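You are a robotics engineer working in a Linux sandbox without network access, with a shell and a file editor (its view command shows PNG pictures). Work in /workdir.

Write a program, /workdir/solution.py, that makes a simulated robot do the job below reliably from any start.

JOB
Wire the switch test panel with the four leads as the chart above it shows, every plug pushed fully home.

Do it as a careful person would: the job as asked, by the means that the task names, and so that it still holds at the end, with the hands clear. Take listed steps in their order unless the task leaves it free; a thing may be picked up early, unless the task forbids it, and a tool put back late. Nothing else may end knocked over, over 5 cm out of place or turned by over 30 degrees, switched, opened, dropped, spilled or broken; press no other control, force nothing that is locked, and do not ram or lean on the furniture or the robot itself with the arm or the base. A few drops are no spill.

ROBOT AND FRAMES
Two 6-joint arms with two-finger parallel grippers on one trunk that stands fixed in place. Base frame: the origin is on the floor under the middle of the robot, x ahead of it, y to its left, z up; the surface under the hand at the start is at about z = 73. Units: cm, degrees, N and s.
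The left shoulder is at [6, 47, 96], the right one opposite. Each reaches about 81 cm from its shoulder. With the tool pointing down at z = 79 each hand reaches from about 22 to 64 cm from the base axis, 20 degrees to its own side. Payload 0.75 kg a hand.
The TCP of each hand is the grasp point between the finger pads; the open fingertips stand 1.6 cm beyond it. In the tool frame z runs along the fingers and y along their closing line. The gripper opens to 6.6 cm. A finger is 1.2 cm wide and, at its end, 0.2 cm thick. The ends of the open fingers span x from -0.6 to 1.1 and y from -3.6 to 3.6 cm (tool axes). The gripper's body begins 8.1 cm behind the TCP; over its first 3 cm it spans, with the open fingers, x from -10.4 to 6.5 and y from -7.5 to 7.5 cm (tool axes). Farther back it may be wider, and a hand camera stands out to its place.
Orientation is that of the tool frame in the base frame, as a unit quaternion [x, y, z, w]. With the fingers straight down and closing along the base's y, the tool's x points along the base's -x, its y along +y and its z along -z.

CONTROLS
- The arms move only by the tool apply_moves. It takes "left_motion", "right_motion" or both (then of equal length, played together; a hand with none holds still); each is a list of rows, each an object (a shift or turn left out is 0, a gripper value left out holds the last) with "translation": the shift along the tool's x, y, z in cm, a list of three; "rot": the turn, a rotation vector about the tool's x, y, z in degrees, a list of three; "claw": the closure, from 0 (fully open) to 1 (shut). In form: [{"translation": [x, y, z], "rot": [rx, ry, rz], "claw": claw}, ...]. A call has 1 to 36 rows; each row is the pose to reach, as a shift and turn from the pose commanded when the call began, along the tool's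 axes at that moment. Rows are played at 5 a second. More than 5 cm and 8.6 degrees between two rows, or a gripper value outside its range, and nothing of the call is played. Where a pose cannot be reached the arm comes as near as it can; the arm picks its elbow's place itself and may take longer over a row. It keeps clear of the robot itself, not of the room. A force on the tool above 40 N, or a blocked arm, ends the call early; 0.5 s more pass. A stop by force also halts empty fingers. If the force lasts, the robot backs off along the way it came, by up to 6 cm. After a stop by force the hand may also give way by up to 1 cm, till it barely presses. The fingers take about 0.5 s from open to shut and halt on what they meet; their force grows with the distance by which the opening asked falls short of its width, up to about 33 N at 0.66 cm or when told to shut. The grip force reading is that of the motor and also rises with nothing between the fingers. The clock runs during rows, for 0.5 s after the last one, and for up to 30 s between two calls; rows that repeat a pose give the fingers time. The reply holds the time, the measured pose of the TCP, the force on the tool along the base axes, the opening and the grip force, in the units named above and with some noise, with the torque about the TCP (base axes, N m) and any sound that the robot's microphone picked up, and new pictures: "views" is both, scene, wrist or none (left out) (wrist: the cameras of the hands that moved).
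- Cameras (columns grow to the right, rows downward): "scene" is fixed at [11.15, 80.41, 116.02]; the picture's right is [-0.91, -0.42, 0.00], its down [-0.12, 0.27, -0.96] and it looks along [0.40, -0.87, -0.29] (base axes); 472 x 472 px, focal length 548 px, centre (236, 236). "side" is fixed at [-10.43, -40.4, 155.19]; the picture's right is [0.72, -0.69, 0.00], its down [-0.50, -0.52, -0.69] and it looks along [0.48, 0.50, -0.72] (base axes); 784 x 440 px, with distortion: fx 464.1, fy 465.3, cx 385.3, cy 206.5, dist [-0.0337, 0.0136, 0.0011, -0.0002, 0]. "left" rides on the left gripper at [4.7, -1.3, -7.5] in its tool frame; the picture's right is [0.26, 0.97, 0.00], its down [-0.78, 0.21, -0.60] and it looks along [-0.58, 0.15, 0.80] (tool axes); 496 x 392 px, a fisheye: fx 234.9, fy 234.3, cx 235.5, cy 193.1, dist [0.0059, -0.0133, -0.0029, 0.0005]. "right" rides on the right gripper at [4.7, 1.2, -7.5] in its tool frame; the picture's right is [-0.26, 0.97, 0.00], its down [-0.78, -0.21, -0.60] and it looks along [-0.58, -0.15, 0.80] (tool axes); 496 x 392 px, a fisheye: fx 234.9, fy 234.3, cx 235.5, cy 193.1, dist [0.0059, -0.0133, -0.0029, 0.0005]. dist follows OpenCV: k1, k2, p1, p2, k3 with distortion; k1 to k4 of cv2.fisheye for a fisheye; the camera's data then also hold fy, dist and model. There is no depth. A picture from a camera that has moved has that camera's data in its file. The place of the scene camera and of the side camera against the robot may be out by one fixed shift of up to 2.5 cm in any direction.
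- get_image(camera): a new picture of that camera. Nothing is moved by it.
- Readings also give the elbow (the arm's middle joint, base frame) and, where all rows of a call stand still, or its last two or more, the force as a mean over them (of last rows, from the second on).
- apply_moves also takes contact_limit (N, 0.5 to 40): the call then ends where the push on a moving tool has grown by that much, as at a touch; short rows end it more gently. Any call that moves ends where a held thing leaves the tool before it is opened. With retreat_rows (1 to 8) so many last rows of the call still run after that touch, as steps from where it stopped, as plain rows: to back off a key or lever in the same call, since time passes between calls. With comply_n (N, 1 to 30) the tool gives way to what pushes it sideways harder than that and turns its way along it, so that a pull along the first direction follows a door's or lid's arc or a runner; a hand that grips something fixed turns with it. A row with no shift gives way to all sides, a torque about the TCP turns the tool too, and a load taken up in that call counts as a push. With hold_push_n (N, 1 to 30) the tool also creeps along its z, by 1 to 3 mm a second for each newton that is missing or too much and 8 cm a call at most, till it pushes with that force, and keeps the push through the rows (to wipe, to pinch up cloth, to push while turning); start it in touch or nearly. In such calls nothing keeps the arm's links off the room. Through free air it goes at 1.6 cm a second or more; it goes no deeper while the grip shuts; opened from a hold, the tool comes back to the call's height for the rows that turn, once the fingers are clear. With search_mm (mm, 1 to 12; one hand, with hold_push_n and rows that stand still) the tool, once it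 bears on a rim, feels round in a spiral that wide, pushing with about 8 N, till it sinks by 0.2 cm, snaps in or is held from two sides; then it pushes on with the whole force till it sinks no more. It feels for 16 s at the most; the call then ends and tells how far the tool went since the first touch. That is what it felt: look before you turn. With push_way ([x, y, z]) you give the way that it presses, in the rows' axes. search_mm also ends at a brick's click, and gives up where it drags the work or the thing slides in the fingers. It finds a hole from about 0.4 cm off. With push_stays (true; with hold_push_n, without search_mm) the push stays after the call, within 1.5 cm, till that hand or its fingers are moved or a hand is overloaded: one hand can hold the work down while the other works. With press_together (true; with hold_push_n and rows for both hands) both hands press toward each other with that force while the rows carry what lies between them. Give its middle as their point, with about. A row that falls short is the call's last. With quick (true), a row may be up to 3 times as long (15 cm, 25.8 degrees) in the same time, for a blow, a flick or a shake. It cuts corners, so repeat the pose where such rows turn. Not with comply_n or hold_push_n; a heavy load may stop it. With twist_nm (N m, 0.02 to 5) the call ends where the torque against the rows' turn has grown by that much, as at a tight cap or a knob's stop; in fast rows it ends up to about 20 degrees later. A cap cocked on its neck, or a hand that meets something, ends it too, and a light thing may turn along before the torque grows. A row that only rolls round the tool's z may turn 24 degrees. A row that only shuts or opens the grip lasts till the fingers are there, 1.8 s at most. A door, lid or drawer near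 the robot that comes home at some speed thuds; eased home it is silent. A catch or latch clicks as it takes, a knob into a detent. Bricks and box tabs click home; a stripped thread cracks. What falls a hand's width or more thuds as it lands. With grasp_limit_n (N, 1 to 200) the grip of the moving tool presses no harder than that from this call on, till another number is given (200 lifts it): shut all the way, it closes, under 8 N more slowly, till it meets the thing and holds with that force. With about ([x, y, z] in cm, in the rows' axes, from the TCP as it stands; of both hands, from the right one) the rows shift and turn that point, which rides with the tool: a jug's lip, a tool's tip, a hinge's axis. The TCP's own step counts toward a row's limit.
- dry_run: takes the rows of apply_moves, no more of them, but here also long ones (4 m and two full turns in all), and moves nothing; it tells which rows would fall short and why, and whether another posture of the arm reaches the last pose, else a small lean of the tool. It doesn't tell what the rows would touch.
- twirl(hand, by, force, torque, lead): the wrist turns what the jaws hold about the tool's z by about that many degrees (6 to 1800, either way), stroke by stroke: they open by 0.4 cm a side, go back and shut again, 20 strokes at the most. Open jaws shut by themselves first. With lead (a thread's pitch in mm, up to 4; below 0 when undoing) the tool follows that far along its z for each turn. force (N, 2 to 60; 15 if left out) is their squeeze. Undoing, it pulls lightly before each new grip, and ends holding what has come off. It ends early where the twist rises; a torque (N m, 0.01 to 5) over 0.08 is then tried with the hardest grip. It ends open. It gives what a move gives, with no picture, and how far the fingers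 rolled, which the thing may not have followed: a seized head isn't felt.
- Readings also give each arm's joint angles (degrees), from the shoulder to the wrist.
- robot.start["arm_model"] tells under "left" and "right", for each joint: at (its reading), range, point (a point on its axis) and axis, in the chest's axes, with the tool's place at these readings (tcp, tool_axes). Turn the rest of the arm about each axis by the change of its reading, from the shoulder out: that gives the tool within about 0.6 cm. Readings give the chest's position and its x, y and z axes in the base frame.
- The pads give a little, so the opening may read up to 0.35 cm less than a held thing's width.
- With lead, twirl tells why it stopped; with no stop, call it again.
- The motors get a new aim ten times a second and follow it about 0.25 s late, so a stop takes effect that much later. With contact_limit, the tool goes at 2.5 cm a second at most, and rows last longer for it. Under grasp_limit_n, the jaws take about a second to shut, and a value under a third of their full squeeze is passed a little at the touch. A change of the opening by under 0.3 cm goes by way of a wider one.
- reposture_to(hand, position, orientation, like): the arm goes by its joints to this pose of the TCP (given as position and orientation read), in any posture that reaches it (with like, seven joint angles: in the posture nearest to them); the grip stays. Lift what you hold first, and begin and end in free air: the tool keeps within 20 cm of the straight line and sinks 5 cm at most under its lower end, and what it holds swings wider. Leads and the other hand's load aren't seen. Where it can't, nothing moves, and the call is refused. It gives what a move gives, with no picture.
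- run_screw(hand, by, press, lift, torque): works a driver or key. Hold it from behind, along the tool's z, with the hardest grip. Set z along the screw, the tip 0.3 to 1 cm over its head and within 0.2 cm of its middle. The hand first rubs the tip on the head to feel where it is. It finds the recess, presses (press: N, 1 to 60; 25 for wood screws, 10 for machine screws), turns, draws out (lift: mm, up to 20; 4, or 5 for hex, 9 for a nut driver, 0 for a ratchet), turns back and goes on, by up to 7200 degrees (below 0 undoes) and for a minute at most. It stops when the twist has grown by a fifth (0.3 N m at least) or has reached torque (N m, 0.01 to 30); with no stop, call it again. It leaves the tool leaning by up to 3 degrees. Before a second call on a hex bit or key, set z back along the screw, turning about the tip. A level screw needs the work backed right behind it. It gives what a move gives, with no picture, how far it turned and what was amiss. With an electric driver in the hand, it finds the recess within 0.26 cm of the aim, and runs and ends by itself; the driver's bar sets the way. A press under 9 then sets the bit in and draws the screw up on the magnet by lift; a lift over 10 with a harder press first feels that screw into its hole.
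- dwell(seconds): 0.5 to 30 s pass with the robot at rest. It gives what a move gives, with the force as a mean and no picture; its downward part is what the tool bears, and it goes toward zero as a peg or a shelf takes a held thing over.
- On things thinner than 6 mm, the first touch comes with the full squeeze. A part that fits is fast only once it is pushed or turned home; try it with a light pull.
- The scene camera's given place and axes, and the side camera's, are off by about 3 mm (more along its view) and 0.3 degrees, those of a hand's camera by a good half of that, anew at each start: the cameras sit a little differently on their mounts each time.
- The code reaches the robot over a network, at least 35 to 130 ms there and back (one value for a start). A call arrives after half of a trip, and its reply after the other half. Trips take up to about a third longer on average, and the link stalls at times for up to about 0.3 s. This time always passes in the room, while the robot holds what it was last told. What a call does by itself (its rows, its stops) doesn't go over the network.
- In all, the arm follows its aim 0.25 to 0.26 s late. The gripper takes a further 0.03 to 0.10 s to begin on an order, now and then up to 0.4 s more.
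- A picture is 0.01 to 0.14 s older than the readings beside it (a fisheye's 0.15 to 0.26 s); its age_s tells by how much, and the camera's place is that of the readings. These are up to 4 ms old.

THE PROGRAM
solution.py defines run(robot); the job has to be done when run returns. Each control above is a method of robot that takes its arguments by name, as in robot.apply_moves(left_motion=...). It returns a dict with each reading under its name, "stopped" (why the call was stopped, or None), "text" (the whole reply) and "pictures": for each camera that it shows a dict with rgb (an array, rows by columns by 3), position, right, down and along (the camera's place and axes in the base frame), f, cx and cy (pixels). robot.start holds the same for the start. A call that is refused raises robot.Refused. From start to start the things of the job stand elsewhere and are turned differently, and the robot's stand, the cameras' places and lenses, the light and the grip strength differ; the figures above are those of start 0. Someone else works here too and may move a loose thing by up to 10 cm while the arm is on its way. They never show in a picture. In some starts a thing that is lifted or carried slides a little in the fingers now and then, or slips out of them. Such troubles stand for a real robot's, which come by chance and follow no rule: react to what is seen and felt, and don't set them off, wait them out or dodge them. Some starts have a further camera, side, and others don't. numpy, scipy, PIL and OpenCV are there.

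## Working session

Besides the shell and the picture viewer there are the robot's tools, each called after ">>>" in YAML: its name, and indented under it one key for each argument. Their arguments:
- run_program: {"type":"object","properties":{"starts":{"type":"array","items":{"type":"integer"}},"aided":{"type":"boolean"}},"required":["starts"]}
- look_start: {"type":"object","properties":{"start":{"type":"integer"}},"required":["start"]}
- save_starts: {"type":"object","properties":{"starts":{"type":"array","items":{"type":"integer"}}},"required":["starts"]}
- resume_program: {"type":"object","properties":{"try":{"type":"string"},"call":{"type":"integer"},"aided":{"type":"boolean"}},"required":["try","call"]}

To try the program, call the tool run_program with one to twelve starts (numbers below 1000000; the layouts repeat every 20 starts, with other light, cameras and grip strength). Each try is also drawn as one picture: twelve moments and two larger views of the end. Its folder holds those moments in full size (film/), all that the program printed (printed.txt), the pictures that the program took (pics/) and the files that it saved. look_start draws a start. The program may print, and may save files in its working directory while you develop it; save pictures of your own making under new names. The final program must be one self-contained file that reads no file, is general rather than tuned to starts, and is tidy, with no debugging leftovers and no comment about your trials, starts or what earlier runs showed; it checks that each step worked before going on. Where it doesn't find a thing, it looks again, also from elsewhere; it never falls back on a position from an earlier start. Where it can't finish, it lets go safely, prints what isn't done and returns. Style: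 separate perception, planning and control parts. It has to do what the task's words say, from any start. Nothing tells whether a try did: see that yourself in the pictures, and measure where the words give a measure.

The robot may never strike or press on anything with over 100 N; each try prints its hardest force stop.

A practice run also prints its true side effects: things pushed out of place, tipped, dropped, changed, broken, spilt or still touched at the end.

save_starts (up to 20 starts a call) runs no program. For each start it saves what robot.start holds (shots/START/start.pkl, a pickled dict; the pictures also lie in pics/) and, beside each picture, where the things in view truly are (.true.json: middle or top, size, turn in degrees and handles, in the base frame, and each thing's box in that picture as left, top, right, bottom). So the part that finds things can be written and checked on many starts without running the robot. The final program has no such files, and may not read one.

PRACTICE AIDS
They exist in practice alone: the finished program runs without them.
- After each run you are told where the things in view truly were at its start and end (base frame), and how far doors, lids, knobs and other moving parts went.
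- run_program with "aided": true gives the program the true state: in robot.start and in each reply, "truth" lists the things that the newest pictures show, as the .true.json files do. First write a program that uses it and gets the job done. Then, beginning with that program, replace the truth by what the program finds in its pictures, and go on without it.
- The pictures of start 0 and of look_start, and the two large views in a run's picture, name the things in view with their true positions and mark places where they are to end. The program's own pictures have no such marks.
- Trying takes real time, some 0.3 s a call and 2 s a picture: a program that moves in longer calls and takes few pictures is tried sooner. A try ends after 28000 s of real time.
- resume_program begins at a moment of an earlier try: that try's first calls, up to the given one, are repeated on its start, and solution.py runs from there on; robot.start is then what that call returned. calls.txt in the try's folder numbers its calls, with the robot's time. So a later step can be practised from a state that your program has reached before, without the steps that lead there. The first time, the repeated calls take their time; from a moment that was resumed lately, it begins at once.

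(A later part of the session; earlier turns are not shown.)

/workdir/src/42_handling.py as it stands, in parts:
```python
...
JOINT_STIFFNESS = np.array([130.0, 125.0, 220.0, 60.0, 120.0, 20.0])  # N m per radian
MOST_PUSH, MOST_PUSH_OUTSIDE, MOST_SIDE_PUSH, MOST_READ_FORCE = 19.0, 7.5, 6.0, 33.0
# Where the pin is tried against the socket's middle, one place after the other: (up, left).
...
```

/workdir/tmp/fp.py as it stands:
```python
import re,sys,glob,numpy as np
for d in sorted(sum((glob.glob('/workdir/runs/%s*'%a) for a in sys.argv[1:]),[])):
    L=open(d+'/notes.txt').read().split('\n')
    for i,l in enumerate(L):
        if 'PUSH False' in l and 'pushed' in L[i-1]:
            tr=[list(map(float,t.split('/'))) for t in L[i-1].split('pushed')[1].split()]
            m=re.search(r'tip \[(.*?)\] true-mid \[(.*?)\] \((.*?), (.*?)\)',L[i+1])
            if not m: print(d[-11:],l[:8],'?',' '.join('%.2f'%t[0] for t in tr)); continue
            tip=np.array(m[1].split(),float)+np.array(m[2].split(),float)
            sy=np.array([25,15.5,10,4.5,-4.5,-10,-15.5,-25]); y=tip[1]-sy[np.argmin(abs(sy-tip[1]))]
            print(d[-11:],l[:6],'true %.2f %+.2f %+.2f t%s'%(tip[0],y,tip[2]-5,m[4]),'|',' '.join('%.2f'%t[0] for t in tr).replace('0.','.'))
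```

```bash
cd /workdir && awk -F'[][]' '$2>=412 && $2<=432' runs/016_start56/notes.txt | cut -c1-400; cat src/30_kinematics.py src/31_room.py
```

```text
[412]    pushed -.43/.09/-.02 -.24/-.07/.14 .00/-.09/-.02 .19/.04/-.14 .34/.01/-.15 .51/-.02/-.17 .65/-.00/-.16 .78/-.00/-.16 .86/.01/-.16 .93/-.03/-.16 .97/.02/-.14 1.18/.00/-.08 1.27/.01/-.07 1.45/.02/-.07 1.42/.02/-.06
[412]   PUSH True roll 0.0 q [ 57.  52.  67. -45.  48.  85.]
[420] SCENE t=1297 sim=812 4 views [0, 1, 2, 4, 6, 7]  blue:(-14.1,-12.1,0.7,41|0.95) (-11.3,-27.8,0.8,2|0.93)
[420] MOVE t=1301 blue [-14.09 -12.11] 41 right tilt 40  open 3.2   cost 4.1 -> (array([-17.5,  -4. ]), 40)
[421]    ! ["right hand out of reach, approached as far as the arm can: row 34 (row 34: the arm can't take that pose from this posture; short by 0.3 cm and 1.0 degrees)"]
[421]    short True [ 1.61  4.   -2.81 -4.    4.    4.  ]
[422]    ! ["right hand out of reach, approached as far as the arm can: row 1 (row 1: the arm can't take that pose from this posture; short by 0.8 cm and 3.0 degrees)"]
[422]    short False [ 0.03 -0.06  0.04  4.   -0.06 -4.  ]
[422] SETBACK the right arm didn't get there (out of reach) 
[429] SCENE t=1334 sim=842 4 views [0, 1, 2, 4, 6, 7]  blue:(-14.1,-12.1,0.7,41|0.95) (-11.3,-27.8,0.8,2|0.94)
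[429] MOVE t=1338 blue [-11.3  -27.84] 2 right tilt 40  open 3.2   cost 4.2 -> (array([-19., -14.]), -60)
[430]    plug [-11.34 -27.75   0.8 ] 1.5 0.93 0.99
[431]    plug [-11.27 -27.75   0.72] 1.7 0.87 0.97
[432]    plug [-11.25 -27.74   0.67] 1.1 0.8 0.89
# ======================================================================================
# Planning: the arms' joints
# ======================================================================================

USED_JOINTS = [0, 1, 3, 4, 5, 6]
JOINT_MARGIN = 5.0


class Kinematics:
    """Swivel, shoulder, elbow and a three-axis wrist, sized from the robot's own arm model.

    As made it gives the poses that the robot reads; `placed` makes one for true poses in the panel frame.
    """

    def __init__(self, model, chest):
        point, at = np.array(model["point"]), np.array(model["at"])
        self.shoulder = point[1] + chest
        self.way = np.sign(model["axis"][0][2])
        upper = point[3] - point[1]
        self.upper = np.linalg.norm(upper)
        self.crank = np.degrees(np.arccos(upper[2] / self.upper)) - at[1]
        self.fore = np.linalg.norm(point[5] - point[3])
        self.hand = np.linalg.norm(model["tcp"] - point[5])
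        self.low, self.high = np.array(model["range"])[USED_JOINTS].T
        self.base, self.offsets, self.tip = Pose(), np.zeros(6), Pose()

    def placed(self, base, offsets, tip):
        other = copy.copy(self)
        other.base, other.offsets, other.tip = base, offsets, tip
        return other

    def links(self, q):
        """Elbow, wrist and the tool's pose."""
        q = q + self.offsets
        swivel = about_z(self.way * q[0])
        forearm = swivel @ about_y(q[1] + q[2])
        axes = forearm @ about_z(self.way * q[3]) @ about_y(q[4]) @ about_z(self.way * q[5])
        elbow = self.shoulder + self.upper * (swivel @ about_y(q[1] + self.crank))[:, 2]
        wrist = elbow + self.fore * forearm[:, 2]
        return self.base.out(elbow), self.base.out(wrist), self.base @ Pose(wrist + self.hand * axes[:, 2], axes) @ self.tip

    def tool(self, q):
        return self.links(q)[2]

    def slopes(self, q, point):
        """How a point that rides with the tool moves, in cm per degree of each joint."""
        own = self.tool(q).into(point)
        return np.array([(self.tool(q + 1e-3 * e).out(own) - point) / 1e-3 for e in np.eye(6)]).T

    def reach(self, wrist):
        """The first three joints for a place of the wrist, or None."""
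        v = self.base.into(wrist) - self.shoulder
        d = np.linalg.norm(v)
        if not 10.0 < d < self.upper + self.fore - 0.05:
            return None
        lean = np.degrees(np.arccos(v[2] / d))
        up = np.degrees(np.arccos((self.upper ** 2 + d ** 2 - self.fore ** 2) / (2.0 * self.upper * d)))
        down = np.degrees(np.arccos((self.fore ** 2 + d ** 2 - self.upper ** 2) / (2.0 * self.fore * d)))
        return np.array([self.way * yaw_of(v), lean - up - self.crank, up + down + self.crank]) - self.offsets[:3]

    def postures(self, tool):
        """Both wrist postures for a tool pose, whether within the joints' ranges or not."""
        flange = tool @ self.tip.inverse()
        arm = self.reach(flange.p - self.hand * flange.R[:, 2])
        if arm is None:
            return []
        swivel, shoulder, elbow = arm + self.offsets[:3]
        m = (self.base.R @ about_z(self.way * swivel) @ about_y(shoulder + elbow)).T @ flange.R
        roll, spin = self.way * yaw_of(m[:, 2]), self.way * yaw_of([-m[2, 0], m[2, 1]])
        bend = np.degrees(np.arccos(np.clip(m[2, 2], -1.0, 1.0)))
        return [np.r_[arm, wrap(np.array(wrist) - self.offsets[3:])]
                for wrist in ([roll, bend, spin], [roll + 180.0, -bend, spin + 180.0])]

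    def nearest(self, tool, q):
        """The posture for a tool pose that continues from q, or None."""
        options = [q + wrap(other - q) for other in self.postures(tool)]
        return min(options, key=lambda other: np.abs(other - q).sum(), default=None)

    def slack(self, q):
        """Degrees to the nearest end of a joint's range; a nearly straight elbow counts as an end."""
        return min((q - self.low).min(), (self.high - q).min(), q[2] - self.crank - 15.0)

    def line(self, q, goal):
        """Postures along the straight way of the tool from q to a pose; None if the joints can't follow it."""
        start = self.tool(q)
        step = start.step_to(goal)
        count = int(max(np.linalg.norm(step[:3]) / 1.0, np.linalg.norm(step[3:]) / 2.5)) + 1
        path = [q]
        for share in np.arange(1, count + 1) / count:
            nxt = self.nearest(start.nudged(step * share), path[-1])
            if nxt is None or self.slack(nxt) < min(1.5, self.slack(q)) or np.abs(nxt - path[-1]).max() > 25.0:
                return None
            path.append(nxt)
        return path[1:]

    def swing(self, q, goal):
        """Postures from q to the posture `goal`: the wrist goes straight while its joints turn evenly."""
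        a, b = self.links(q)[1], self.links(goal)[1]
        count = int(max(np.linalg.norm(b - a) / 1.0, np.abs(goal - q).max() / 3.0)) + 1
        arms = [self.reach(a + (b - a) * k / count) for k in range(1, count + 1)]
        if any(arm is None for arm in arms):
            return None
        return [np.r_[arm, (q + (goal - q) * k / count)[3:]] for k, arm in enumerate(arms, 1)]


# ======================================================================================
# Planning: keeping clear of things
# ======================================================================================

# Boxes in the panel frame: the panel, two switches, the lamp, chart and wall, and the next workplace.
FIXTURES = np.array([[(0.0, -30.0, 0.0), (10.0, 30.0, 16.9)],
                     [(-2.2, 6.2, 9.0), (0.0, 13.8, 16.3)], [(-2.2, -13.8, 9.0), (0.0, -6.2, 16.3)],
                     [(-2.6, -27.2, 10.3), (0.0, -22.8, 14.8)], [(8.0, -99.0, 0.0), (99.0, 99.0, 99.0)],
                     [(-99.0, 47.0, 0.0), (99.0, 99.0, 5.0)], [(-8.0, 45.0, 0.0), (99.0, 99.0, 30.0)]])
# The robot's own deck, in the base frame.
DECK = np.array([[(-99.0, -99.0, 0.0), (17.5, 99.0, 83.5)]])
PLUG_BALLS = np.array([(1.0, 0.0, 0.0, 0.35), (-0.5, 0.0, 0.0, 0.75), (-1.25, 0.0, 0.0, 0.75), (-2.0, 0.0, 0.0, 0.75),
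                       (-2.7, 0.0, 0.0, 0.75), (-3.7, 0.0, 0.0, 0.5)])
CABLE_SPAN, CARRYING_HEIGHT = 25.0, 20.0


def hand_balls(opening):
    """Balls (x, y, z, radius) in the tool frame that cover the hand."""
    finger = np.array([(-0.1, 0.15, 1.4, 0.25), (0.65, 0.15, 1.4, 0.25), (0.25, 0.2, 0.5, 0.7), (0.25, 0.6, -1.0, 1.2),
                       (0.25, 1.2, -2.8, 1.6), (-0.6, 1.8, -4.7, 1.7), (1.1, 1.8, -4.7, 1.7)]) + [0.0, opening / 2.0, 0.0, 0.0]
    half = np.vstack([finger, [(0.0, 3.0, -8.7, 2.1), (0.0, 6.0, -8.7, 2.1), (5.0, 1.3, -8.2, 1.7),
                               (-9.4, 1.3, -11.3, 1.8), (-7.2, 1.3, -12.4, 1.8)]])
    body = [(0.0, 0.0, -8.7, 2.1), (-0.8, 0.0, -12.0, 3.6), (-0.5, 0.0, -16.0, 4.0), (0.0, 0.0, -20.0, 4.0)]
    return np.vstack([half, half * [1.0, -1.0, 1.0, 1.0], body])


def placed_balls(pose, balls):
    return np.column_stack([pose.out(balls[:, :3]), balls[:, 3]])


def arm_balls(model, q, balls):
    """The balls that ride with the tool, and some along the forearm, at a posture."""
    elbow, wrist, tool = model.links(q)
    forearm = wrist + np.linspace(0.2, 1.0, 5)[:, None] * (elbow - wrist)
    return np.vstack([placed_balls(tool, balls), np.column_stack([forearm, np.full(len(forearm), 4.0)])])


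def box_distance(points, boxes):
    beyond = np.maximum(boxes[:, 0] - points[..., None, :], points[..., None, :] - boxes[:, 1])
    return (np.linalg.norm(np.maximum(beyond, 0.0), axis=-1) + np.minimum(beyond.max(axis=-1), 0.0)).min(axis=-1)


class Router:
    """Finds ways for one arm that keep clear of the fixtures and of the balls `others`.

    With a plug in the hand (`hold`: its pose in the tool frame) they also keep it upright and, if its
    lead is tied to `anchor`, within the cable's span of that.
    """

    def __init__(self, model, others, opening, hold=None, anchor=None):
        self.model, self.others, self.hold, self.anchor = model, others, hold, anchor
        self.balls = hand_balls(opening)
        if hold is not None:
            self.balls = np.vstack([self.balls, placed_balls(hold, PLUG_BALLS)])

    def clearance(self, path):
        """For each posture, the room to the nearest thing and to the bench."""
        balls = np.array([arm_balls(self.model, q, self.balls) for q in path])
        points = balls[..., :3]
        room = np.minimum(box_distance(points, FIXTURES), box_distance(self.model.base.into(points), DECK))
        apart = np.linalg.norm(points[..., None, :] - self.others[:, :3], axis=-1) - self.others[:, 3]
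        room = np.minimum(room, apart.min(axis=-1, initial=np.inf))
        return (room - balls[..., 3]).min(axis=1), (points[..., 2] - balls[..., 3]).min(axis=1)

    def postures(self, tool, slack=JOINT_MARGIN):
        return [q for q in self.model.postures(tool) if self.model.slack(q) > slack]

    def can_stand(self, tool):
        """The postures for a tool pose that leave room all round."""
        return [q for q in self.postures(tool, JOINT_MARGIN + 3.0) if self.clearance([q])[0][0] > 0.7]

    def close_way(self, q, tool, margin=0.25):
        """The straight way to a pose near the work, or None."""
        path = self.model.line(q, tool)
        if path is None:
            return None
        room = self.clearance([q] + path)[0]
        return path if room[1:].min() > min(margin, room[0] - 0.1) else None

    def _safe(self, path):
        room, height = self.clearance(path)
        if room.min() < min(2.0, room[0] - 0.2, room[-1] - 0.2) or height.min() < min(4.0, height[0] - 0.2, height[-1] - 0.2):
            return False
        if self.hold is None:
            return True
        plugs = [self.model.tool(q) @ self.hold for q in path]
        if min(plug.R[2, 2] for plug in plugs) < min(0.6, plugs[0].R[2, 2] - 0.1, plugs[-1].R[2, 2] - 0.1):
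            return False
        spans = [0.0 if self.anchor is None else np.linalg.norm(plug.out(CABLE_ROOT) - self.anchor) for plug in plugs]
        return max(spans) < max(CABLE_SPAN, spans[0] + 0.5)

    def _leg(self, a, b):
        line = self.model.line(a, self.model.tool(b))
        smooth = line is not None and np.abs(line[-1] - b).max() < 1.0 and np.abs(np.diff([a] + line, axis=0)).max() < 9.0
        if smooth and self._safe([a] + line):
            return line
        swing = self.model.swing(a, b)
        return swing if swing is not None and min(map(self.model.slack, swing)) > 0.5 and self._safe([a] + swing) else None

    def _clearings(self, q):
        """Postures above and behind q, where the hand has more room."""
        tool = self.model.tool(q)
        lines = (self.model.line(q, tool.shifted(shift)) for shift in ([0, 0, 4], [-4, 0, 3], [-8, 0, 8], [-14, 0, 14]))
        return [line[-1] for line in lines if line is not None]

    def _length(self, chain):
        return sum(np.linalg.norm((b - a) * [1.0, 1.0, 1.0, 0.3, 0.3, 0.3]) + 3.0 for a, b in zip(chain, chain[1:]))

    def far_way(self, q, goals):
        """The shortest safe way from q to one of the postures `goals`, or None."""
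        if len(goals) == 1 and (direct := self._leg(q, goals[0])) is not None:
            return direct
        firsts = [[q]] + [[q, via] for via in self._clearings(q)]
        lasts = [last for goal in goals for last in [[goal]] + [[via, goal] for via in self._clearings(goal)]]
        legs = {}
        for chain in sorted((first + last for first in firsts for last in lasts), key=self._length):
            path = []
            for a, b in zip(chain, chain[1:]):
                key = (id(a), id(b))
                if key not in legs:
                    legs[key] = self._leg(a, b)
                if legs[key] is None:
                    break
                path += legs[key]
            else:
                return path
        return None

    def _aloft(self, q, height, tether):
        """The posture with the held plug raised from q to `height`, or as far as a cable from `tether` lets it."""
        tool = self.model.tool(q)
        root = (tool @ self.hold).out(CABLE_ROOT)
        back = min(-6.0 - (tool @ self.hold).out(PIN_TIP)[0], 0.0)
        span = np.linalg.norm((root + [back, 0.0, 0.0] - tether)[:2])
        rise = min(height, tether[2] + np.sqrt(max((CABLE_SPAN - 1.0) ** 2 - span ** 2, 0.0))) - root[2]
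        line = self.model.line(q, tool.shifted([back, 0.0, rise])) if rise > 2.0 else [q]
        return line and line[-1]

    def lofty_way(self, q, goal, tether):
        """A way for the held plug that lifts its cable over what lies between: up, across and down."""
        travel = np.linalg.norm((self.model.tool(goal).p - self.model.tool(q).p)[:2])
        for share in (1.0, 0.75, 0.5):
            vias = [self._aloft(end, share * min(6.0 + 0.7 * travel, CARRYING_HEIGHT), tether) for end in (q, goal)]
            if all(via is not None for via in vias):
                legs = [self._leg(a, b) for a, b in zip([q] + vias, vias + [goal])]
                if all(legs):
                    return sum(legs, [])
        return self.far_way(q, [goal])
```

```bash
cd /workdir && python tmp/fp.py 013 014 016; grep -E "^42[0-3]\b" runs/016_start56/calls.txt | cut -c1-400; head -3 runs/016_start56/calls.txt | cut -c1-300; ls runs/016_start56 | head
```

```text
013_start30 [189]  true -1.80 +0.33 -0.32 t92 | -.26 -.08 -.01 .21 .29 .36 .37 .38 .39 .40 .41
013_start30 [212]  true -1.70 +0.02 -0.49 t94 | -.50 -.34 -.23 -.01 .05 .26 .28 .33 .33 .34 .35 .38
013_start30 [229]  true -1.50 +0.10 -0.53 t91 | -.32 -.15 .03 .16 .17 .17 .18 .20 .21 .21
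013_start30 [245]  true -1.50 +0.19 -0.59 t92 | -.46 -.24 -.12 .05 .07 .16 .17 .18 .19 .21 .22
013_start30 [260]  true -1.50 -0.08 -0.40 t92 | -.30 -.16 -.04 .05 .06 .04 .05 .05 .06
013_start30 [277]  true -1.50 +0.00 -1.00 t92 | -.50 -.26 -.18 -.02 .13 .12 .13 .14 .15 .15 .16
013_start30 [293]  true -1.60 +0.10 -0.23 t91 | -.09 .02 .14 .26 .26 .26 .27 .27 .28
013_start30 [356]  true -1.10 +0.18 +0.04 t94 | -.31 -.17 .01 .03 .06 .06 .09 .09 .10 .37 .47 .64
013_start30 [448]  true -1.10 +0.11 -0.60 t91 | -.32 -.20 -.09 -.09 -.09 -.08 -.07 -.03 -.03
013_start30 [462]  true -1.20 +0.00 -0.97 t92 | -.30 -.17 -.09 -.08 -.07 -.07 -.06 -.06 -.05
013_start30 [477]  true -1.30 +0.01 -0.42 t91 | -.31 -.16 -.04 -.04 -.02 -.03 -.02 -.02 -.01
013_start30 [492]  true -1.20 +0.21 -0.72 t91 | -.26 -.09 -.07 -.06 -.06 -.04 -.03 .00 -.01
013_start30 [507]  true -1.30 -0.32 -0.68 t93 | -.49 -.24 -.09 -.07 -.05 -.04 -.03 -.04 -.04 -.03
013_start30 [521]  true -1.30 +0.00 -1.21 t93 | -.42 -.24 -.09 -.07 -.06 -.06 -.05 -.05 -.04
013_start30 [535]  true -1.20 -0.20 -0.20 t92 | -.34 -.27 -.08 -.07 -.07 -.08 -.07 -.06 -.06
013_start30 [550]    ? -0.44 -0.27 -0.15 -0.06 -0.06 -0.04 -0.06 -0.05 -0.04 -0.03
013_start31 [235]  true -1.61 +0.00 -0.09 t88 | -.30 -.19 .03 .16 .23 .28 .34 .45 .56 .63 .81 .93 .97 1.05 1.08 1.10 1.16 1.22 1.23
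013_start31 [296]    ? 1.66 1.65 1.21 1.21 1.20 1.21 1.23 1.22 1.24 1.25 1.25 1.26
013_start31 [329]    ? 1.23 1.15 1.23 1.23 1.25 1.26 1.27 1.27 1.27 1.27 1.28 1.32 1.36
013_start31 [372]  true -1.40 +0.00 -0.15 t92 | -.28 -.12 .04 .10 .14 .17 .21 .23 .27 .30 .35
013_start32 [318]  true -1.20 -0.02 -0.54 t91 | -.27 -.22 -.22 -.21 -.19 -.17 -.17
013_start32 [337]  true -1.10 -0.07 -0.81 t92 | -.45 -.30 -.30 -.28 -.28 -.27 -.27 -.26
013_start32 [352]  true -1.61 +0.08 -0.50 t92 | -.52 -.31 -.09 .06 .11 .12 .13 .13 .14 .15 .14
013_start32 [366]  true -1.30 +0.20 -0.80 t92 | -.19 -.06 -.06 -.03 -.03 -.02 -.01 .00
013_start32 [384]  true -1.30 -0.59 -0.37 t93 | -.45 -.26 -.13 .03 .08 .07 .08 .08 .09 .10
013_start32 [407]  true -1.70 -0.09 -1.05 t93 | -.13 .08 .27 .31 .33 .33 .35 .36 .37
013_start32 [423]  true -1.40 -0.12 -0.12 t93 | -.05 .11 .12 .13 .14 .13 .14 .15
013_start32 [443]    ? -0.32 -0.31 -0.30 -0.31 -0.29 -0.28 -0.28
013_start33 [66]   true -1.41 +0.12 -0.16 t86 | -.51 -.26 -.11 .08 .23 .31 .37 .45 .50 .52 .66 .85 .87 .88 .92 .94 .98 1.02
013_start33 [83]   true -1.60 +0.00 -0.45 t88 | -.06 .10 .25 .25 .25 .26 .28 .28 .31 .31
013_start33 [99]   true -1.40 -0.01 +0.25 t89 | -.46 -.30 -.12 .02 .12 .11 .12 .13 .13 .13 .14
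013_start33 [122]  true -1.40 +0.22 -0.13 t81 | -.35 -.20 -.02 .09 .16 .23 .27 .27 .46 .49 .53 .57 .77 .85 .87 .92 .94 .97
013_start33 [145]  true -1.51 -0.29 -0.34 t82 | -.37 -.24 -.05 .12 .22 .23 .24 .25 .25 .27 .28
013_start33 [176]  true -1.60 +0.01 -0.26 t82 | -.43 -.26 -.08 .10 .15 .28 .30 .44 .48 .63 .65 .71 .81 1.01 1.04 1.05 1.05 1.05
013_start33 [192]  true -1.50 +0.00 +0.24 t81 | -.21 .01 .16 .28 .28 .29 .30 .29 .30 .31
013_start33 [214]    ? -0.37 -0.15 0.01 0.25 0.44 0.59 0.73 0.81 0.91 0.98 0.99 1.00 1.04 1.05 1.06 1.10 1.13
013_start33 [524]    ? -0.38 -0.15 0.03 0.19 0.25 0.29 0.32 0.35 0.41 0.56 0.68 0.92 0.95 0.97 1.02 1.05 1.11 1.19 1.27 1.30
013_start33 [572]  true -1.61 +0.04 -0.22 t89 | -.30 -.13 -.01 .13 .17 .23 .33 .35 .45 .50 .67
014_start43 [116]  true 0.00 +0.07 -0.21 t98 | -.17 -.10 -.09 -.07 -.05 -.04 -.03 -.03 -.10
014_start43 [190]  true 0.64 +0.02 +0.48 t93 | -.54 -.49 -.44 -.36 -.34 -.31 -.25 -.20 .01 .05 .08 .07
014_start43 [331]  true 0.00 -0.05 -0.33 t91 | -.33 -.17 .00 .05 .06 .06 .08 .08 .07 .07 -.03
014_start43 [434]  true 0.30 -0.02 -0.02 t91 | -.48 -.32 -.12 .09 .30 .38 .40 .42 .44 .46 .47 .58
014_start46 [227]  true 0.00 -0.10 -0.33 t90 | -.33 -.13 -.02 -.01 -.00 .01 .00 .01 .02 -.03
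016_start48 [69]   true 0.00 +0.22 -0.17 t92 | -.32 -.12 -.06 -.05 -.04 -.03 -.03 -.02 -.01 -.10
016_start48 [226]  true 0.00 +0.10 -0.22 t87 | -.15 .09 .15 .15 .16 .16 .16 .17 .17 .13
016_start48 [362]  true 0.19 -0.08 +0.01 t91 | -.42 -.31 -.16 .05 .20 .22 .23 .23 .25 .26 .27 .32 .30
016_start48 [382]  true 0.10 -0.08 -0.07 t90 | -.20 -.06 .06 .21 .33 .40 .42 .43 .46 .48 .46
016_start48 [399]  true 0.00 -0.21 -0.28 t89 | -.36 -.15 -.03 .12 .22 .22 .23 .23 .23 .25 .25 .21
016_start48 [417]  true 0.10 +0.01 +0.09 t89 | -.46 -.25 -.13 -.01 .15 .20 .23 .25 .26 .28 .29 .30 .28
016_start48 [434]  true 0.20 -0.04 +0.03 t90 | -.52 -.27 -.04 .16 .17 .18 .19 .21 .25 .33 .34 .31
016_start48 [451]  true 0.09 -0.14 -0.03 t89 | -.37 -.21 -.08 -.00 .21 .24 .25 .27 .27 .28 .30 .28
016_start48 [469]  true 0.00 -0.12 -0.58 t90 | -.34 -.21 -.04 .09 .18 .21 .22 .23 .27 .29 .30 .26
016_start48 [486]  true 0.00 -0.08 +0.37 t89 | -.43 -.22 -.09 .05 .11 .15 .16 .16 .16 .17 .17 .14
016_start50 [438]  true 0.30 -0.07 -0.26 t93 | -.55 -.39 -.21 -.10 -.05 -.02 .00 .06 .12 .14 .16 .15
016_start50 [453]  true 0.00 +0.19 -0.04 t93 | -.47 -.38 -.34 -.08 -.08 -.08 -.06 -.06 -.06 -.04 -.12
016_start50 [470]  true 0.00 +0.00 -0.44 t93 | -.18 -.04 -.05 -.04 -.04 -.02 -.01 -.01 -.07
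016_start50 [489]  true 0.00 +0.08 +0.05 t93 | -.15 -.07 -.06 -.06 -.05 -.04 -.03 -.03 -.13
016_start50 [503]  true 0.00 +0.21 -0.23 t93 | -.47 -.19 -.20 -.19 -.18 -.17 -.17 -.17 -.24
016_start50 [523]  true 0.00 -0.21 -0.03 t93 | -.21 -.19 -.18 -.17 -.14 -.14 -.13 -.13 -.22
016_start50 [538]  true 0.00 -0.01 -0.54 t93 | -.36 -.18 -.13 -.13 -.12 -.11 -.13 -.11 -.21
016_start50 [561]  true 0.00 -0.12 +0.16 t89 | -.33 .01 .02 .13 .14 .15 .16 .18 .19 .14
016_start56 [61]   true 0.00 -0.20 +0.30 t92 | -.41 -.34 -.35 -.34 -.33 -.33 -.32 -.35
016_start56 [132]  true 0.10 +0.07 +0.03 t91 | -.21 -.10 .06 .16 .30 .31 .36 .38 .39 .43 .35
016_start56 [362]  true 0.00 -0.07 -0.15 t89 | .04 .05 .08 .08 .12 .11 .12 .14 .08
016_start56 [377]  true -0.01 +0.04 -0.41 t92 | -.18 .05 .14 .16 .17 .18 .18 .18 .19 .17
016_start56 [392]  true 0.00 +0.00 -0.43 t91 | -.37 -.19 -.02 -.02 -.01 -.00 .01 .01 .01 -.03
420 812.4 s apply_moves
421 824.7 s apply_moves
422 825.5 s apply_moves
423 826.7 s apply_moves
1 2.7 s apply_moves
2 7.4 s apply_moves
3 12.4 s apply_moves
calls.txt
film
film.png
log.pkl
notes.txt
pics
printed.txt
solution.py
```

```bash
cd /workdir && cp -r src tmp/src_v5 && sed -i 's/MOST_READ_FORCE = 19.0, 7.5, 6.0, 33.0/MOST_READ_FORCE = 19.0, 11.5, 6.0, 33.0/' src/42_handling.py && grep -n "MOST_READ_FORCE =" src/42_handling.py && cat build.sh && ./build.sh tmp/hook.py && cat src/32_moves.py
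```

```text
6:MOST_PUSH, MOST_PUSH_OUTSIDE, MOST_SIDE_PUSH, MOST_READ_FORCE = 19.0, 11.5, 6.0, 33.0
#!/bin/bash
# usage: build.sh [extra main file]
cd /workdir
cat src/[0-9]*.py > tmp/lib.py
if [ -n "$1" ]; then cat tmp/lib.py "$@" > solution.py; else cp tmp/lib.py solution.py; fi
python3 -m py_compile solution.py
# ======================================================================================
# Planning: what a springy lead does when one of its plugs is moved
# ======================================================================================

LEAD_SPAN = 27.0
BENCH_SIDES = (-35.0, 46.0)
SPLINE = np.array([((1 - t) ** 3, 3 * t * (1 - t) ** 2, 3 * t ** 2 * (1 - t), t ** 3) for t in np.linspace(0.0, 1.0, 16)])


def easy_splay(span):
    """How far each plug of a relaxed lead points away from the line between the two."""
    return np.interp(span, [0.0, 6.7, 13.7, 20.0, 25.0, 28.0, 33.0], [130.0, 113.0, 90.0, 68.0, 47.0, 33.0, 0.0])


@dataclass
class Lay:
    """A lead as the middles and yaws of its two plugs.  Each of these may be an array, for many lays at once."""
    middle: np.ndarray
    yaw: np.ndarray
    mate_middle: np.ndarray
    mate_yaw: np.ndarray

    @staticmethod
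    def between(plug, mate):
        return Lay(plug.out([PLUG_MIDDLE]), yaw_of([plug.R[:, 0]]), mate.out([PLUG_MIDDLE]), yaw_of([mate.R[:, 0]]))

    def reversed(self):
        return Lay(self.mate_middle, self.mate_yaw, self.middle, self.yaw)

    def chord(self):
        return (self.middle - self.mate_middle) * [1.0, 1.0, 0.0] + 1e-9

    def span(self):
        return np.linalg.norm(self.chord(), axis=-1)

    def splays(self):
        """How far the plug and its mate point away from the line through both."""
        bearing = yaw_of(self.chord())
        return wrap(self.yaw - bearing), wrap(self.mate_yaw - bearing - 180.0)

    def strain(self):
        """By how many degrees the plug is turned from where the cable would have it."""
        return np.abs(np.abs(self.splays()[0]) - easy_splay(self.span()))

    def moved(self, middle, yaw, anchored):
        """The lay once the plug is at another place.  A loose mate turns after it, and is dragged if need be."""
        (middle, mate_middle), (yaw, mate_yaw) = np.broadcast_arrays(middle, self.mate_middle), np.broadcast_arrays(yaw, self.mate_yaw)
        lay = Lay(middle, yaw, mate_middle, mate_yaw)
        if not anchored:
            facing = yaw_of(lay.chord()) + np.where(lay.splays()[0] < 0.0, -1.0, 1.0) * (180.0 - easy_splay(lay.span()))
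            lay.mate_yaw = wrap(facing + np.clip(wrap(lay.mate_yaw - facing), -20.0, 20.0))
            lay.mate_middle = lay.mate_middle + unit(lay.chord()) * np.maximum(lay.span() - LEAD_SPAN, 0.0)[:, None]
        return lay

    def twists(self, after):
        """Whether the cable gets a twist on the way to the lay `after`, as when the plugs change sides."""
        turned = wrap(after.yaw - self.yaw) - wrap(after.mate_yaw - self.mate_yaw)
        return np.abs(np.subtract(*after.splays()) - np.subtract(*self.splays()) - turned) > 180.0

    def cable(self):
        """Points on the mat along the lead: a spline that leaves each plug by its tail."""
        reach = np.interp(self.span(), [0.0, LEAD_SPAN], [26.0, 16.0])[:, None]
        corners = [self.middle, self.middle - reach * heading(self.yaw), self.mate_middle - reach * heading(self.mate_yaw), self.mate_middle]
        return (SPLINE @ np.stack(corners, axis=-2))[..., :2]


def gaps_to(points, others):
    """The distance on the mat from each of the points to the nearest of the others."""
    return cKDTree(others[:, :2]).query(points[..., :2])[0]


class Scene:
    """What is known of the leads: their sockets, which of these are filled, and where the loose plugs lie.

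    A socket is `served` once a plug was brought to it, and `doubtful` if that didn't snap in or may have been
    tugged since.  `proud` gives the gaps of the plugs that need another push.
    """

    def __init__(self):
        self.wiring, self.views = {}, []
        self.loose = {colour: [] for colour in COLOURS}
        self.served, self.filled, self.doubtful, self.proud = set(), set(), set(), {}

    def free_sockets(self, colour):
        return [socket for socket in self.wiring[colour] if socket not in self.filled]

    def anchor(self, colour):
        """Where the lead leaves the panel, if one end of it is plugged in."""
        return next((SOCKETS[socket] + CABLE_ROOT for socket in self.wiring[colour] if socket in self.filled), None)

    def ends(self, colour, without=None):
        """The poses of a lead's plugs, as far as they are known."""
        return ([Pose(SOCKETS[socket]) for socket in self.wiring[colour] if socket in self.filled]
                + [plug.pose for plug in self.loose[colour] if plug is not without])

    def cables(self, colours):
        """Points on the mat along the leads of these colours."""
        points = [np.zeros((0, 2))]
        for ends in map(self.ends, colours):
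            points += [Lay.between(*ends).cable()[0]] if len(ends) == 2 else [end.out([PLUG_MIDDLE])[:, :2] for end in ends]
        return np.vstack(points)

    def balls(self, without=None):
        """The plugs as obstacles; those in sockets with the stiff first stretch of their cables."""
        stub = np.vstack([PLUG_BALLS[1:], [(-5.0, 0.0, 0.0, 0.3), (-6.0, 0.0, -0.2, 0.2)]])
        balls = [placed_balls(Pose(SOCKETS[socket]), stub) for socket in self.filled]
        balls += [placed_balls(plug.pose, PLUG_BALLS) for plugs in self.loose.values() for plug in plugs if plug is not without]
        return np.vstack([np.zeros((0, 4))] + balls)

    def in_loop(self, colour, points, margin=2.2):
        """Whether the lead of that colour, plugged in at both ends, hangs over or round points of the mat."""
        sides = SOCKET_Y[self.wiring[colour]]
        radius = np.ptp(sides) / 2.0
        bend = radius * np.pi / 2.0 - 20.3
        margin = margin + 2.5 * ramp(points[..., 0], -10.0, -7.0)
        return np.hypot(np.minimum(points[..., 0] - bend, 0.0), points[..., 1] - sides.mean()) < radius + margin


# ======================================================================================
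# Planning: which plug goes where, and how it is held
# ======================================================================================

# Grips as (yaw of the hand against the plug, tilt, cost).  A plug is pushed home only from behind.
PUSHING_GRIPS = [(0.0, 40.0, 0.0), (0.0, 33.0, 0.3), (0.0, 46.0, 1.0)]
CARRYING_GRIPS = PUSHING_GRIPS + [(0.0, 18.0, 0.6), (0.0, 0.0, 0.8), (180.0, 0.0, 1.5), (180.0, 20.0, 1.5), (180.0, 40.0, 1.5)]
CABLE_GRIPS = [(0.0, 30.0, 3.0), (0.0, 5.0, 3.0), (180.0, 20.0, 3.5)]
OPENINGS = (3.2, 2.5, 1.9)
HOLDING, RELEASING = 1.3, 2.6
TWIST_COST = 5.0
ROLLS = (0.0, 15.0, -15.0, 28.0, -28.0, 40.0, -40.0)
SPOTS = np.array([(x, y, PLUG_HALF, yaw) for yaw in np.arange(-140.0, 141.0, 20.0)
                  for x in np.arange(-26.5, -8.0, 1.5) for y in np.arange(-30.0, 41.0, 2.0)])
SPOT_MIDDLES, SPOT_YAWS = SPOTS[:, :3], SPOTS[:, 3]
FOOTPRINT = np.array([(x, y, 0.0) for x in np.arange(-2.4, 3.1, 0.9) for y in np.arange(-2.0, 2.1, 0.4)])
FINGER_SWEEP = np.array(list(itertools.product(np.arange(-0.4, 1.3, 0.4), np.linspace(-0.5, 0.5, 11), np.arange(-4.0, 1.5, 0.35))))


def grip_pose(yaw, tilt):
    """The tool in a lying plug's frame: the fingertips just off the mat, the pads on the body's middle."""
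    c, s = np.cos(np.radians(tilt)), np.sin(np.radians(tilt))
    height = 0.2 + 1.6 * c + 0.85 * s
    ahead = (height - 0.275 * s - 0.8) * s / c - 0.275 * c
    return Pose([-1.68, 0.0, height - PLUG_HALF] - ahead * heading(yaw), tool_axes(yaw, tilt))


def at_socket(socket, roll, depth, rise=0.0, aside=0.0):
    """A plug on a socket's axis with its front at `depth`, or off the axis toward its own top or left."""
    return Pose(SOCKETS[socket], turn("x", roll)) @ Pose([depth, aside, rise])


def entry_poses(socket, roll):
    """The plug as it comes up to a socket, as it sits in it, and where the open hand leaves to."""
    return at_socket(socket, roll, -4.5, 2.0), at_socket(socket, roll, 0.0), at_socket(socket, roll, -3.5, 5.5)


def strain_of(model, q):
    """The cost of a posture near the end of a joint's range."""
    return 15.0 / max(model.slack(q), 1.0)


def socket_entries(router, hold, socket):
    """The ways in which an arm can push a plug home, the best first: (cost, roll, posture before the socket)."""
    found = []
    for roll in ROLLS:
        before, home, after = (pose @ hold.inverse() for pose in entry_poses(socket, roll))
        for q in router.postures(home):
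            room, height = router.clearance([q])
            if room[0] > 0.1 and height[0] > 2.0:
                ways = [router.close_way(q, pose, margin=0.1) for pose in (before, after)]
                if all(way is not None and np.abs(way[-1] - q).max() < 45.0 for way in ways):
                    awkward = ramp(abs(q[4]), 22.0, 8.0) + 2.0 * ramp(room[0], 0.4, 0.1)
                    found.append((abs(roll) / 25.0 + strain_of(router.model, q) + awkward, roll, ways[0][-1]))
    return sorted(found, key=lambda entry: entry[0])


def at_spots(points):
    """Points given about a plug's middle, for a plug at each of the spots."""
    return SPOT_MIDDLES[:, None] + np.einsum("nij,kj->nki", turn("z", SPOT_YAWS), points)


def hemmed_in(middles, yaws):
    """How far plugs lie too near the panel for a hand, which is the wider the more they are turned (0 to 1)."""
    return ramp(middles[..., 0] + 9.0 * np.abs(np.sin(np.radians(yaws))), -5.0, -1.0)


@dataclass
class Grip:
    """How a hand takes a plug.  It is `fouled` if another lead would come between the fingers with it."""
    side: str
    tool: Pose
    by_cable: bool
    rise: np.ndarray
    opening: float
    hover: np.ndarray
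    fouled: bool
    cost: float

    def on(self, plug):
        return (flat if self.by_cable else resting)(plug.pose) @ self.tool


@dataclass
class Move:
    """A plug is taken with a grip and goes either into a socket or to a spot on the mat."""
    colour: str
    plug: Sighting
    grip: Grip
    cost: float
    socket: int = None
    spot: Pose = None
    worked: bool = False


class Reach:
    """What the arms can do with a plug in a scene.  `models` are their kinematics."""

    def __init__(self, models, scene):
        self.models, self.scene = models, scene
        self.plan = plan_maps(scene.views)
        self.usual_entries = {}

    def router(self, side, plug, opening, hold=None, anchor=None):
        return Router(self.models[side], self.scene.balls(plug), opening, hold, anchor)

    def fouled(self, colour, tool, opening):
        points = tool.out(FINGER_SWEEP * [1.0, opening + 0.2, 1.0])
        others = [other for other in COLOURS if other != colour]
        return (strand(self.scene.views, others, points[points[:, 2] > 0.3]) > 0.45).sum() > 2

    def grips_at(self, colour, plug, tool, cost, by_cable=False):
        """The ways in which the arms can come down on a plug with the tool at a pose in its frame."""
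        pose = (flat if by_cable else resting)(plug.pose) @ tool
        rises = [8.0 * UP + back * pose.R[:, 2] * [1.0, 1.0, 0.0] for back in (-4.5, 0.0)] + [np.array([-4.0, 0.0, 5.0])]
        found = []
        for side in SIDES:
            routers = [self.router(side, plug, opening) for opening in OPENINGS]
            for q in routers[0].postures(pose):
                options = []
                for (narrow, router), rise in itertools.product(enumerate(routers), rises):
                    if all(option.fouled and option.opening > OPENINGS[narrow] for option in options) and router.clearance([q])[0][0] > 0.25:
                        way = router.close_way(q, pose.shifted(rise))
                        if way is not None and router.model.slack(way[-1]) > JOINT_MARGIN:
                            fouled = self.fouled(colour, pose, OPENINGS[narrow])
                            total = cost + 0.6 * narrow + 4.0 * fouled + strain_of(router.model, q)
                            options.append(Grip(side, tool, by_cable, rise, OPENINGS[narrow], way[-1], fouled, total))
                found += sorted(options, key=lambda grip: grip.cost)[:1]
        return found

    def grips(self, colour, plug, kinds):
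        return [grip for yaw, tilt, cost in kinds for grip in self.grips_at(colour, plug, grip_pose(yaw, tilt), cost)]

    def cable_grips(self, colour, plug):
        """Grips on the cable, as near the plug as there is room."""
        found = []
        for distance, pose in list(enumerate(trace_cable(self.plan[colour], plug.pose)))[::2]:
            stretch = flat(plug.pose).inverse() @ pose @ Pose([1.68, 0.0, -0.2])
            if sum(not grip.fouled for grip in found) < 4:
                found += [grip for yaw, tilt, cost in CABLE_GRIPS
                          for grip in self.grips_at(colour, plug, stretch @ grip_pose(yaw, tilt), cost + 0.2 * distance, True)]
        return found

    def entries_with(self, side, tool, socket):
        """The best few entries for a plug that is held as planned."""
        key = (side, socket, round(tool.R[2, 2], 3))
        if key not in self.usual_entries:
            self.usual_entries[key] = socket_entries(self.router(side, None, RELEASING), tool.inverse(), socket)[:4]
        return self.usual_entries[key]

    def effort(self, plug, middle, yaw, sockets):
        """The cost for one arm to take a plug from a place, turned a little either way, into one of the sockets."""
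        least = 4.0
        for side, (_, tilt, cost) in itertools.product(SIDES, PUSHING_GRIPS):
            tool = grip_pose(0.0, tilt)
            cost += min((entry[0] for socket in sockets for entry in self.entries_with(side, tool, socket)), default=np.inf)
            if cost < least:
                router = self.router(side, plug, OPENINGS[0])
                if all(router.can_stand(lying_plug(middle, yaw + swing) @ tool) for swing in (0.0, -15.0, 15.0)):
                    least = cost
        return least

    def can_carry(self, colour, plug, grip, goals):
        """Whether the held plug can go from above its place to one of the postures `goals`."""
        router = self.router(grip.side, plug, HOLDING, grip.tool.inverse(), self.scene.anchor(colour))
        return router.far_way(grip.hover, goals) is not None


class Planner(Reach):
    """Chooses the next move; `history` holds the moves made so far."""

    def __init__(self, models, scene, history):
        super().__init__(models, scene)
        self.history = history
        self.lately = list(itertools.takewhile(lambda move: move.socket is None or not move.worked, reversed(history)))
        self.finished = [colour for colour in COLOURS if not scene.free_sockets(colour)]

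    def repeats(self, plug, grip):
        """The cost of trying again what has gone wrong before, or has left the plug where it was."""
        near = [move.grip for move in self.history[-8:] if np.linalg.norm(move.plug.middle - plug.middle) < 2.0]
        return sum(2.0 if other.side == grip.side and np.allclose(other.tool.R, grip.tool.R, atol=0.05)
                   else 1.0 * (other.by_cable == grip.by_cable) for other in near)

    def lead_costs(self, colour, before, after, loops, ease, care):
        """The cost of what moving a plug does to its lead and to the others.

        The mate is to stay out of the `loops` of those leads.  A strain up to `ease` is free, and `care` weighs
        what of the cable comes to lie on other loose ones.
        """
        scene, others = self.scene, [lead for lead in COLOURS if lead != colour]
        costs = np.maximum(after.strain() - ease, 0.0) / ease + TWIST_COST * before.twists(after)
        if scene.anchor(colour) is None:
            pull = after.mate_middle - before.mate_middle
            drag = np.linalg.norm(pull, axis=1)
            track = before.mate_middle + np.linspace(0.25, 1.0, 4)[:, None, None] * pull
            costs += 0.15 * drag + 2.5 * ramp(drag, 0.5, 4.0) * ramp(gaps_to(track, scene.cables(others)), 4.0, 2.0).max(axis=0)
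            costs += 3.0 * ramp(np.abs(after.mate_yaw), 70.0, 160.0) + 2.0 * hemmed_in(after.mate_middle, after.mate_yaw)
            for lead in loops:
                caught = scene.in_loop(lead, track).any(axis=0)
                costs += caught * (1.5 + 4.0 * (lead in self.finished) * ramp(drag, 0.0, 2.0))
        else:
            costs[after.span() > LEAD_SPAN] = np.inf
        cable = after.cable()
        unfinished = scene.cables([lead for lead in others if lead not in self.finished])
        costs += care * np.minimum(ramp(gaps_to(cable, unfinished), 3.0, 1.5).sum(axis=1), 6.0)
        beyond = np.maximum(cable[..., 1] - BENCH_SIDES[1], BENCH_SIDES[0] - cable[..., 1])
        behind = DECK[0, 1, 0] - self.models["left"].base.into(np.insert(cable, 2, 0.0, axis=-1))[..., 0]
        return costs + 0.3 * np.maximum(np.maximum(beyond, behind), 0.0).max(axis=1)

    def first_end(self, colour, lay, socket):
        """The lay of a loose lead once its plug is in that socket, and the cost of this for the lead."""
        after = lay.moved(SOCKETS[[socket]] + PLUG_MIDDLE, 0.0, False)
        last = after.reversed().moved(SOCKETS[[sum(self.scene.wiring[colour]) - socket]] + PLUG_MIDDLE, 0.0, True)
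        cost = self.lead_costs(colour, lay, after, self.finished, 45.0, 0.1) + 2.0 * ramp(after.span(), 10.0, 5.0)
        return after, cost + TWIST_COST * after.reversed().twists(last)

    def first_end_cost(self, colour, plug, socket):
        """What it costs the other end of a loose lead if this plug goes into that socket."""
        mate = next((other for other in self.scene.loose[colour] if other is not plug), None)
        if mate is None:
            return 0.0
        after, cost = self.first_end(colour, Lay.between(plug.pose, mate.pose), socket)
        return cost[0] + 0.5 * self.effort(mate, after.mate_middle[0], after.mate_yaw[0], [sum(self.scene.wiring[colour]) - socket])

    def spot_costs_for_lead(self, colour, plug, loops, parked):
        """For each spot, the cost for the lead of laying this plug there, and some of that of the moves to come."""
        ends, anchored = self.scene.ends(colour, without=plug), self.scene.anchor(colour) is not None
        if not ends:
            return 0.0
        before = Lay.between(plug.pose, ends[0])
        after = before.moved(SPOT_MIDDLES, SPOT_YAWS, anchored)
        goal = SOCKET_Y[self.scene.free_sockets(colour)].mean()
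        costs = self.lead_costs(colour, before, after, loops, 18.0, 1.0 if parked else 0.25)
        costs += (0.03 if parked else 0.12) * np.maximum(np.abs([after.middle[:, 1], after.mate_middle[:, 1]] - goal) - 6.0, 0.0).sum(axis=0)
        if not anchored and not parked:
            costs += 0.5 * np.min([self.first_end(colour, lay, socket)[1] for lay in (after, after.reversed())
                                   for socket in self.scene.wiring[colour]], axis=0)
        return costs

    def plugging(self, colour):
        """The best move that takes a plug of the lead straight into a socket."""
        options = []
        for plug in self.scene.loose[colour]:
            grips = self.grips(colour, plug, PUSHING_GRIPS)
            for socket in self.scene.free_sockets(colour) if grips else []:
                lead = self.first_end_cost(colour, plug, socket)
                for grip in grips:
                    for entry, _, q in self.entries_with(grip.side, grip.tool, socket):
                        cost = lead + grip.cost + self.repeats(plug, grip) + entry + np.abs(q - grip.hover)[3:].sum() / 200.0
                        options.append((Move(colour, plug, grip, cost, socket), q))
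        options.sort(key=lambda option: option[0].cost)
        return next((move for move, q in options[:20] if self.can_carry(colour, move.plug, move.grip, [q])), None)

    def spot_costs(self, colour, plug, out_of=None):
        """For each spot, how little it suits the plug, which is to make room for the loop of lead `out_of`."""
        scene = self.scene
        loops = self.finished + [out_of] * (out_of is not None)
        clutter = np.max([self.plan[lead] for lead in COLOURS if lead != colour], axis=0)
        costs = 8.0 * on_plan(clutter, at_spots(FOOTPRINT)).mean(axis=1) + 2.0 * hemmed_in(SPOT_MIDDLES, SPOT_YAWS)
        costs += self.spot_costs_for_lead(colour, plug, loops, out_of is not None) + 0.006 * np.abs(SPOT_YAWS)
        distance = np.linalg.norm(SPOT_MIDDLES - plug.middle, axis=1)
        costs += 0.02 * distance
        for lead in COLOURS:
            cost = np.inf if lead == out_of else 3.0 if lead in loops else 0.5 * (out_of is not None and lead != colour)
            costs[scene.in_loop(lead, SPOT_MIDDLES, 3.0)] += cost
        gaps = gaps_to(at_spots(PLUG_AXIS[::2] - PLUG_MIDDLE), scene.balls(plug)).min(axis=1)
        moved = distance + np.abs(wrap(SPOT_YAWS - plug.yaw)) / 10.0
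        return np.where((gaps > 3.0) & (moved > 4.0), costs + 1.5 * ramp(gaps, 5.5, 3.0), np.inf)

    def shifting(self, colour, plug, out_of=None):
        """The best move that lays a plug where it can be taken to a socket, and clear of lead `out_of`'s loop."""
        grips = self.grips(colour, plug, CARRYING_GRIPS)
        if min((grip.cost + self.repeats(plug, grip) for grip in grips), default=np.inf) > 4.0:
            grips += self.cable_grips(colour, plug)
        grips = sorted(((grip.cost + self.repeats(plug, grip), grip) for grip in grips), key=lambda option: option[0])
        costs = self.spot_costs(colour, plug, out_of)
        # With a loose or fouled grip the plug is only drawn a little way.
        drawn = 0.3 * np.maximum(np.linalg.norm(SPOT_MIDDLES - plug.middle, axis=1) - 9.0, 0.0) + np.abs(wrap(SPOT_YAWS - plug.yaw)) / 60.0
        routers = {side: self.router(side, plug, RELEASING) for side in SIDES}
        best, tries = Move(colour, plug, None, np.inf), 0
        for index in np.argsort(costs)[:1200] if grips else []:
            if costs[index] + grips[0][0] >= best.cost or tries > 60:
                break
            spot, effort = lying_plug(SPOT_MIDDLES[index], SPOT_YAWS[index]), None
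            for cost, grip in grips:
                cost += costs[index] + drawn[index] * (grip.by_cable or grip.fouled)
                router, tool = routers[grip.side], spot @ grip.tool
                postures = router.can_stand(tool) if cost + (effort or 0.0) < best.cost else []
                if postures and effort is None:
                    effort = self.effort(plug, SPOT_MIDDLES[index], SPOT_YAWS[index], self.scene.free_sockets(colour))
                if postures and cost + effort < best.cost:
                    goals = [way[-1] for q in postures if (way := router.close_way(q, tool.shifted(5.0 * UP)))]
                    tries += 1
                    if goals and self.can_carry(colour, plug, grip, goals):
                        best = Move(colour, plug, grip, cost + effort, spot=spot)
        return best if best.grip is not None else None

    def in_the_way(self, colour):
        """The other leads' plugs under this lead's loop, the easiest to clear first: (cost, colour, plug)."""
        found = [(1.0 + min(self.spot_costs(other, plug, colour).min(), 10.0), other, plug) for other in COLOURS if other != colour
                 for plug in self.scene.loose[other] if self.scene.in_loop(colour, plug.middle)]
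        return sorted(found, key=lambda item: item[0])

    def next_move(self):
        """A lead that is begun is finished first.  Before a lead is plugged in, its loop's place is cleared."""
        scene = self.scene
        leads = [colour for colour in COLOURS if scene.loose[colour]]
        tries = {colour: sum(move.colour == colour for move in self.lately) for colour in leads}
        blockers = {colour: self.in_the_way(colour) if len(self.lately) < 7 else [] for colour in leads}
        leads.sort(key=lambda colour: (tries[colour] // 6, len(scene.free_sockets(colour)), sum(item[0] for item in blockers[colour])))
        for colour in leads:
            for _, other, plug in blockers[colour]:
                if tries[other] < 4 and (move := self.shifting(other, plug, out_of=colour)):
                    return move
            plugging = self.plugging(colour)
            if plugging is not None and plugging.cost < 5.5 + 1.0 * tries[colour]:
                return plugging
            shifts = filter(None, [self.shifting(colour, plug) for plug in scene.loose[colour]])
            if move := min(shifts, key=lambda shift: shift.cost, default=plugging):
                return move
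        return None
```

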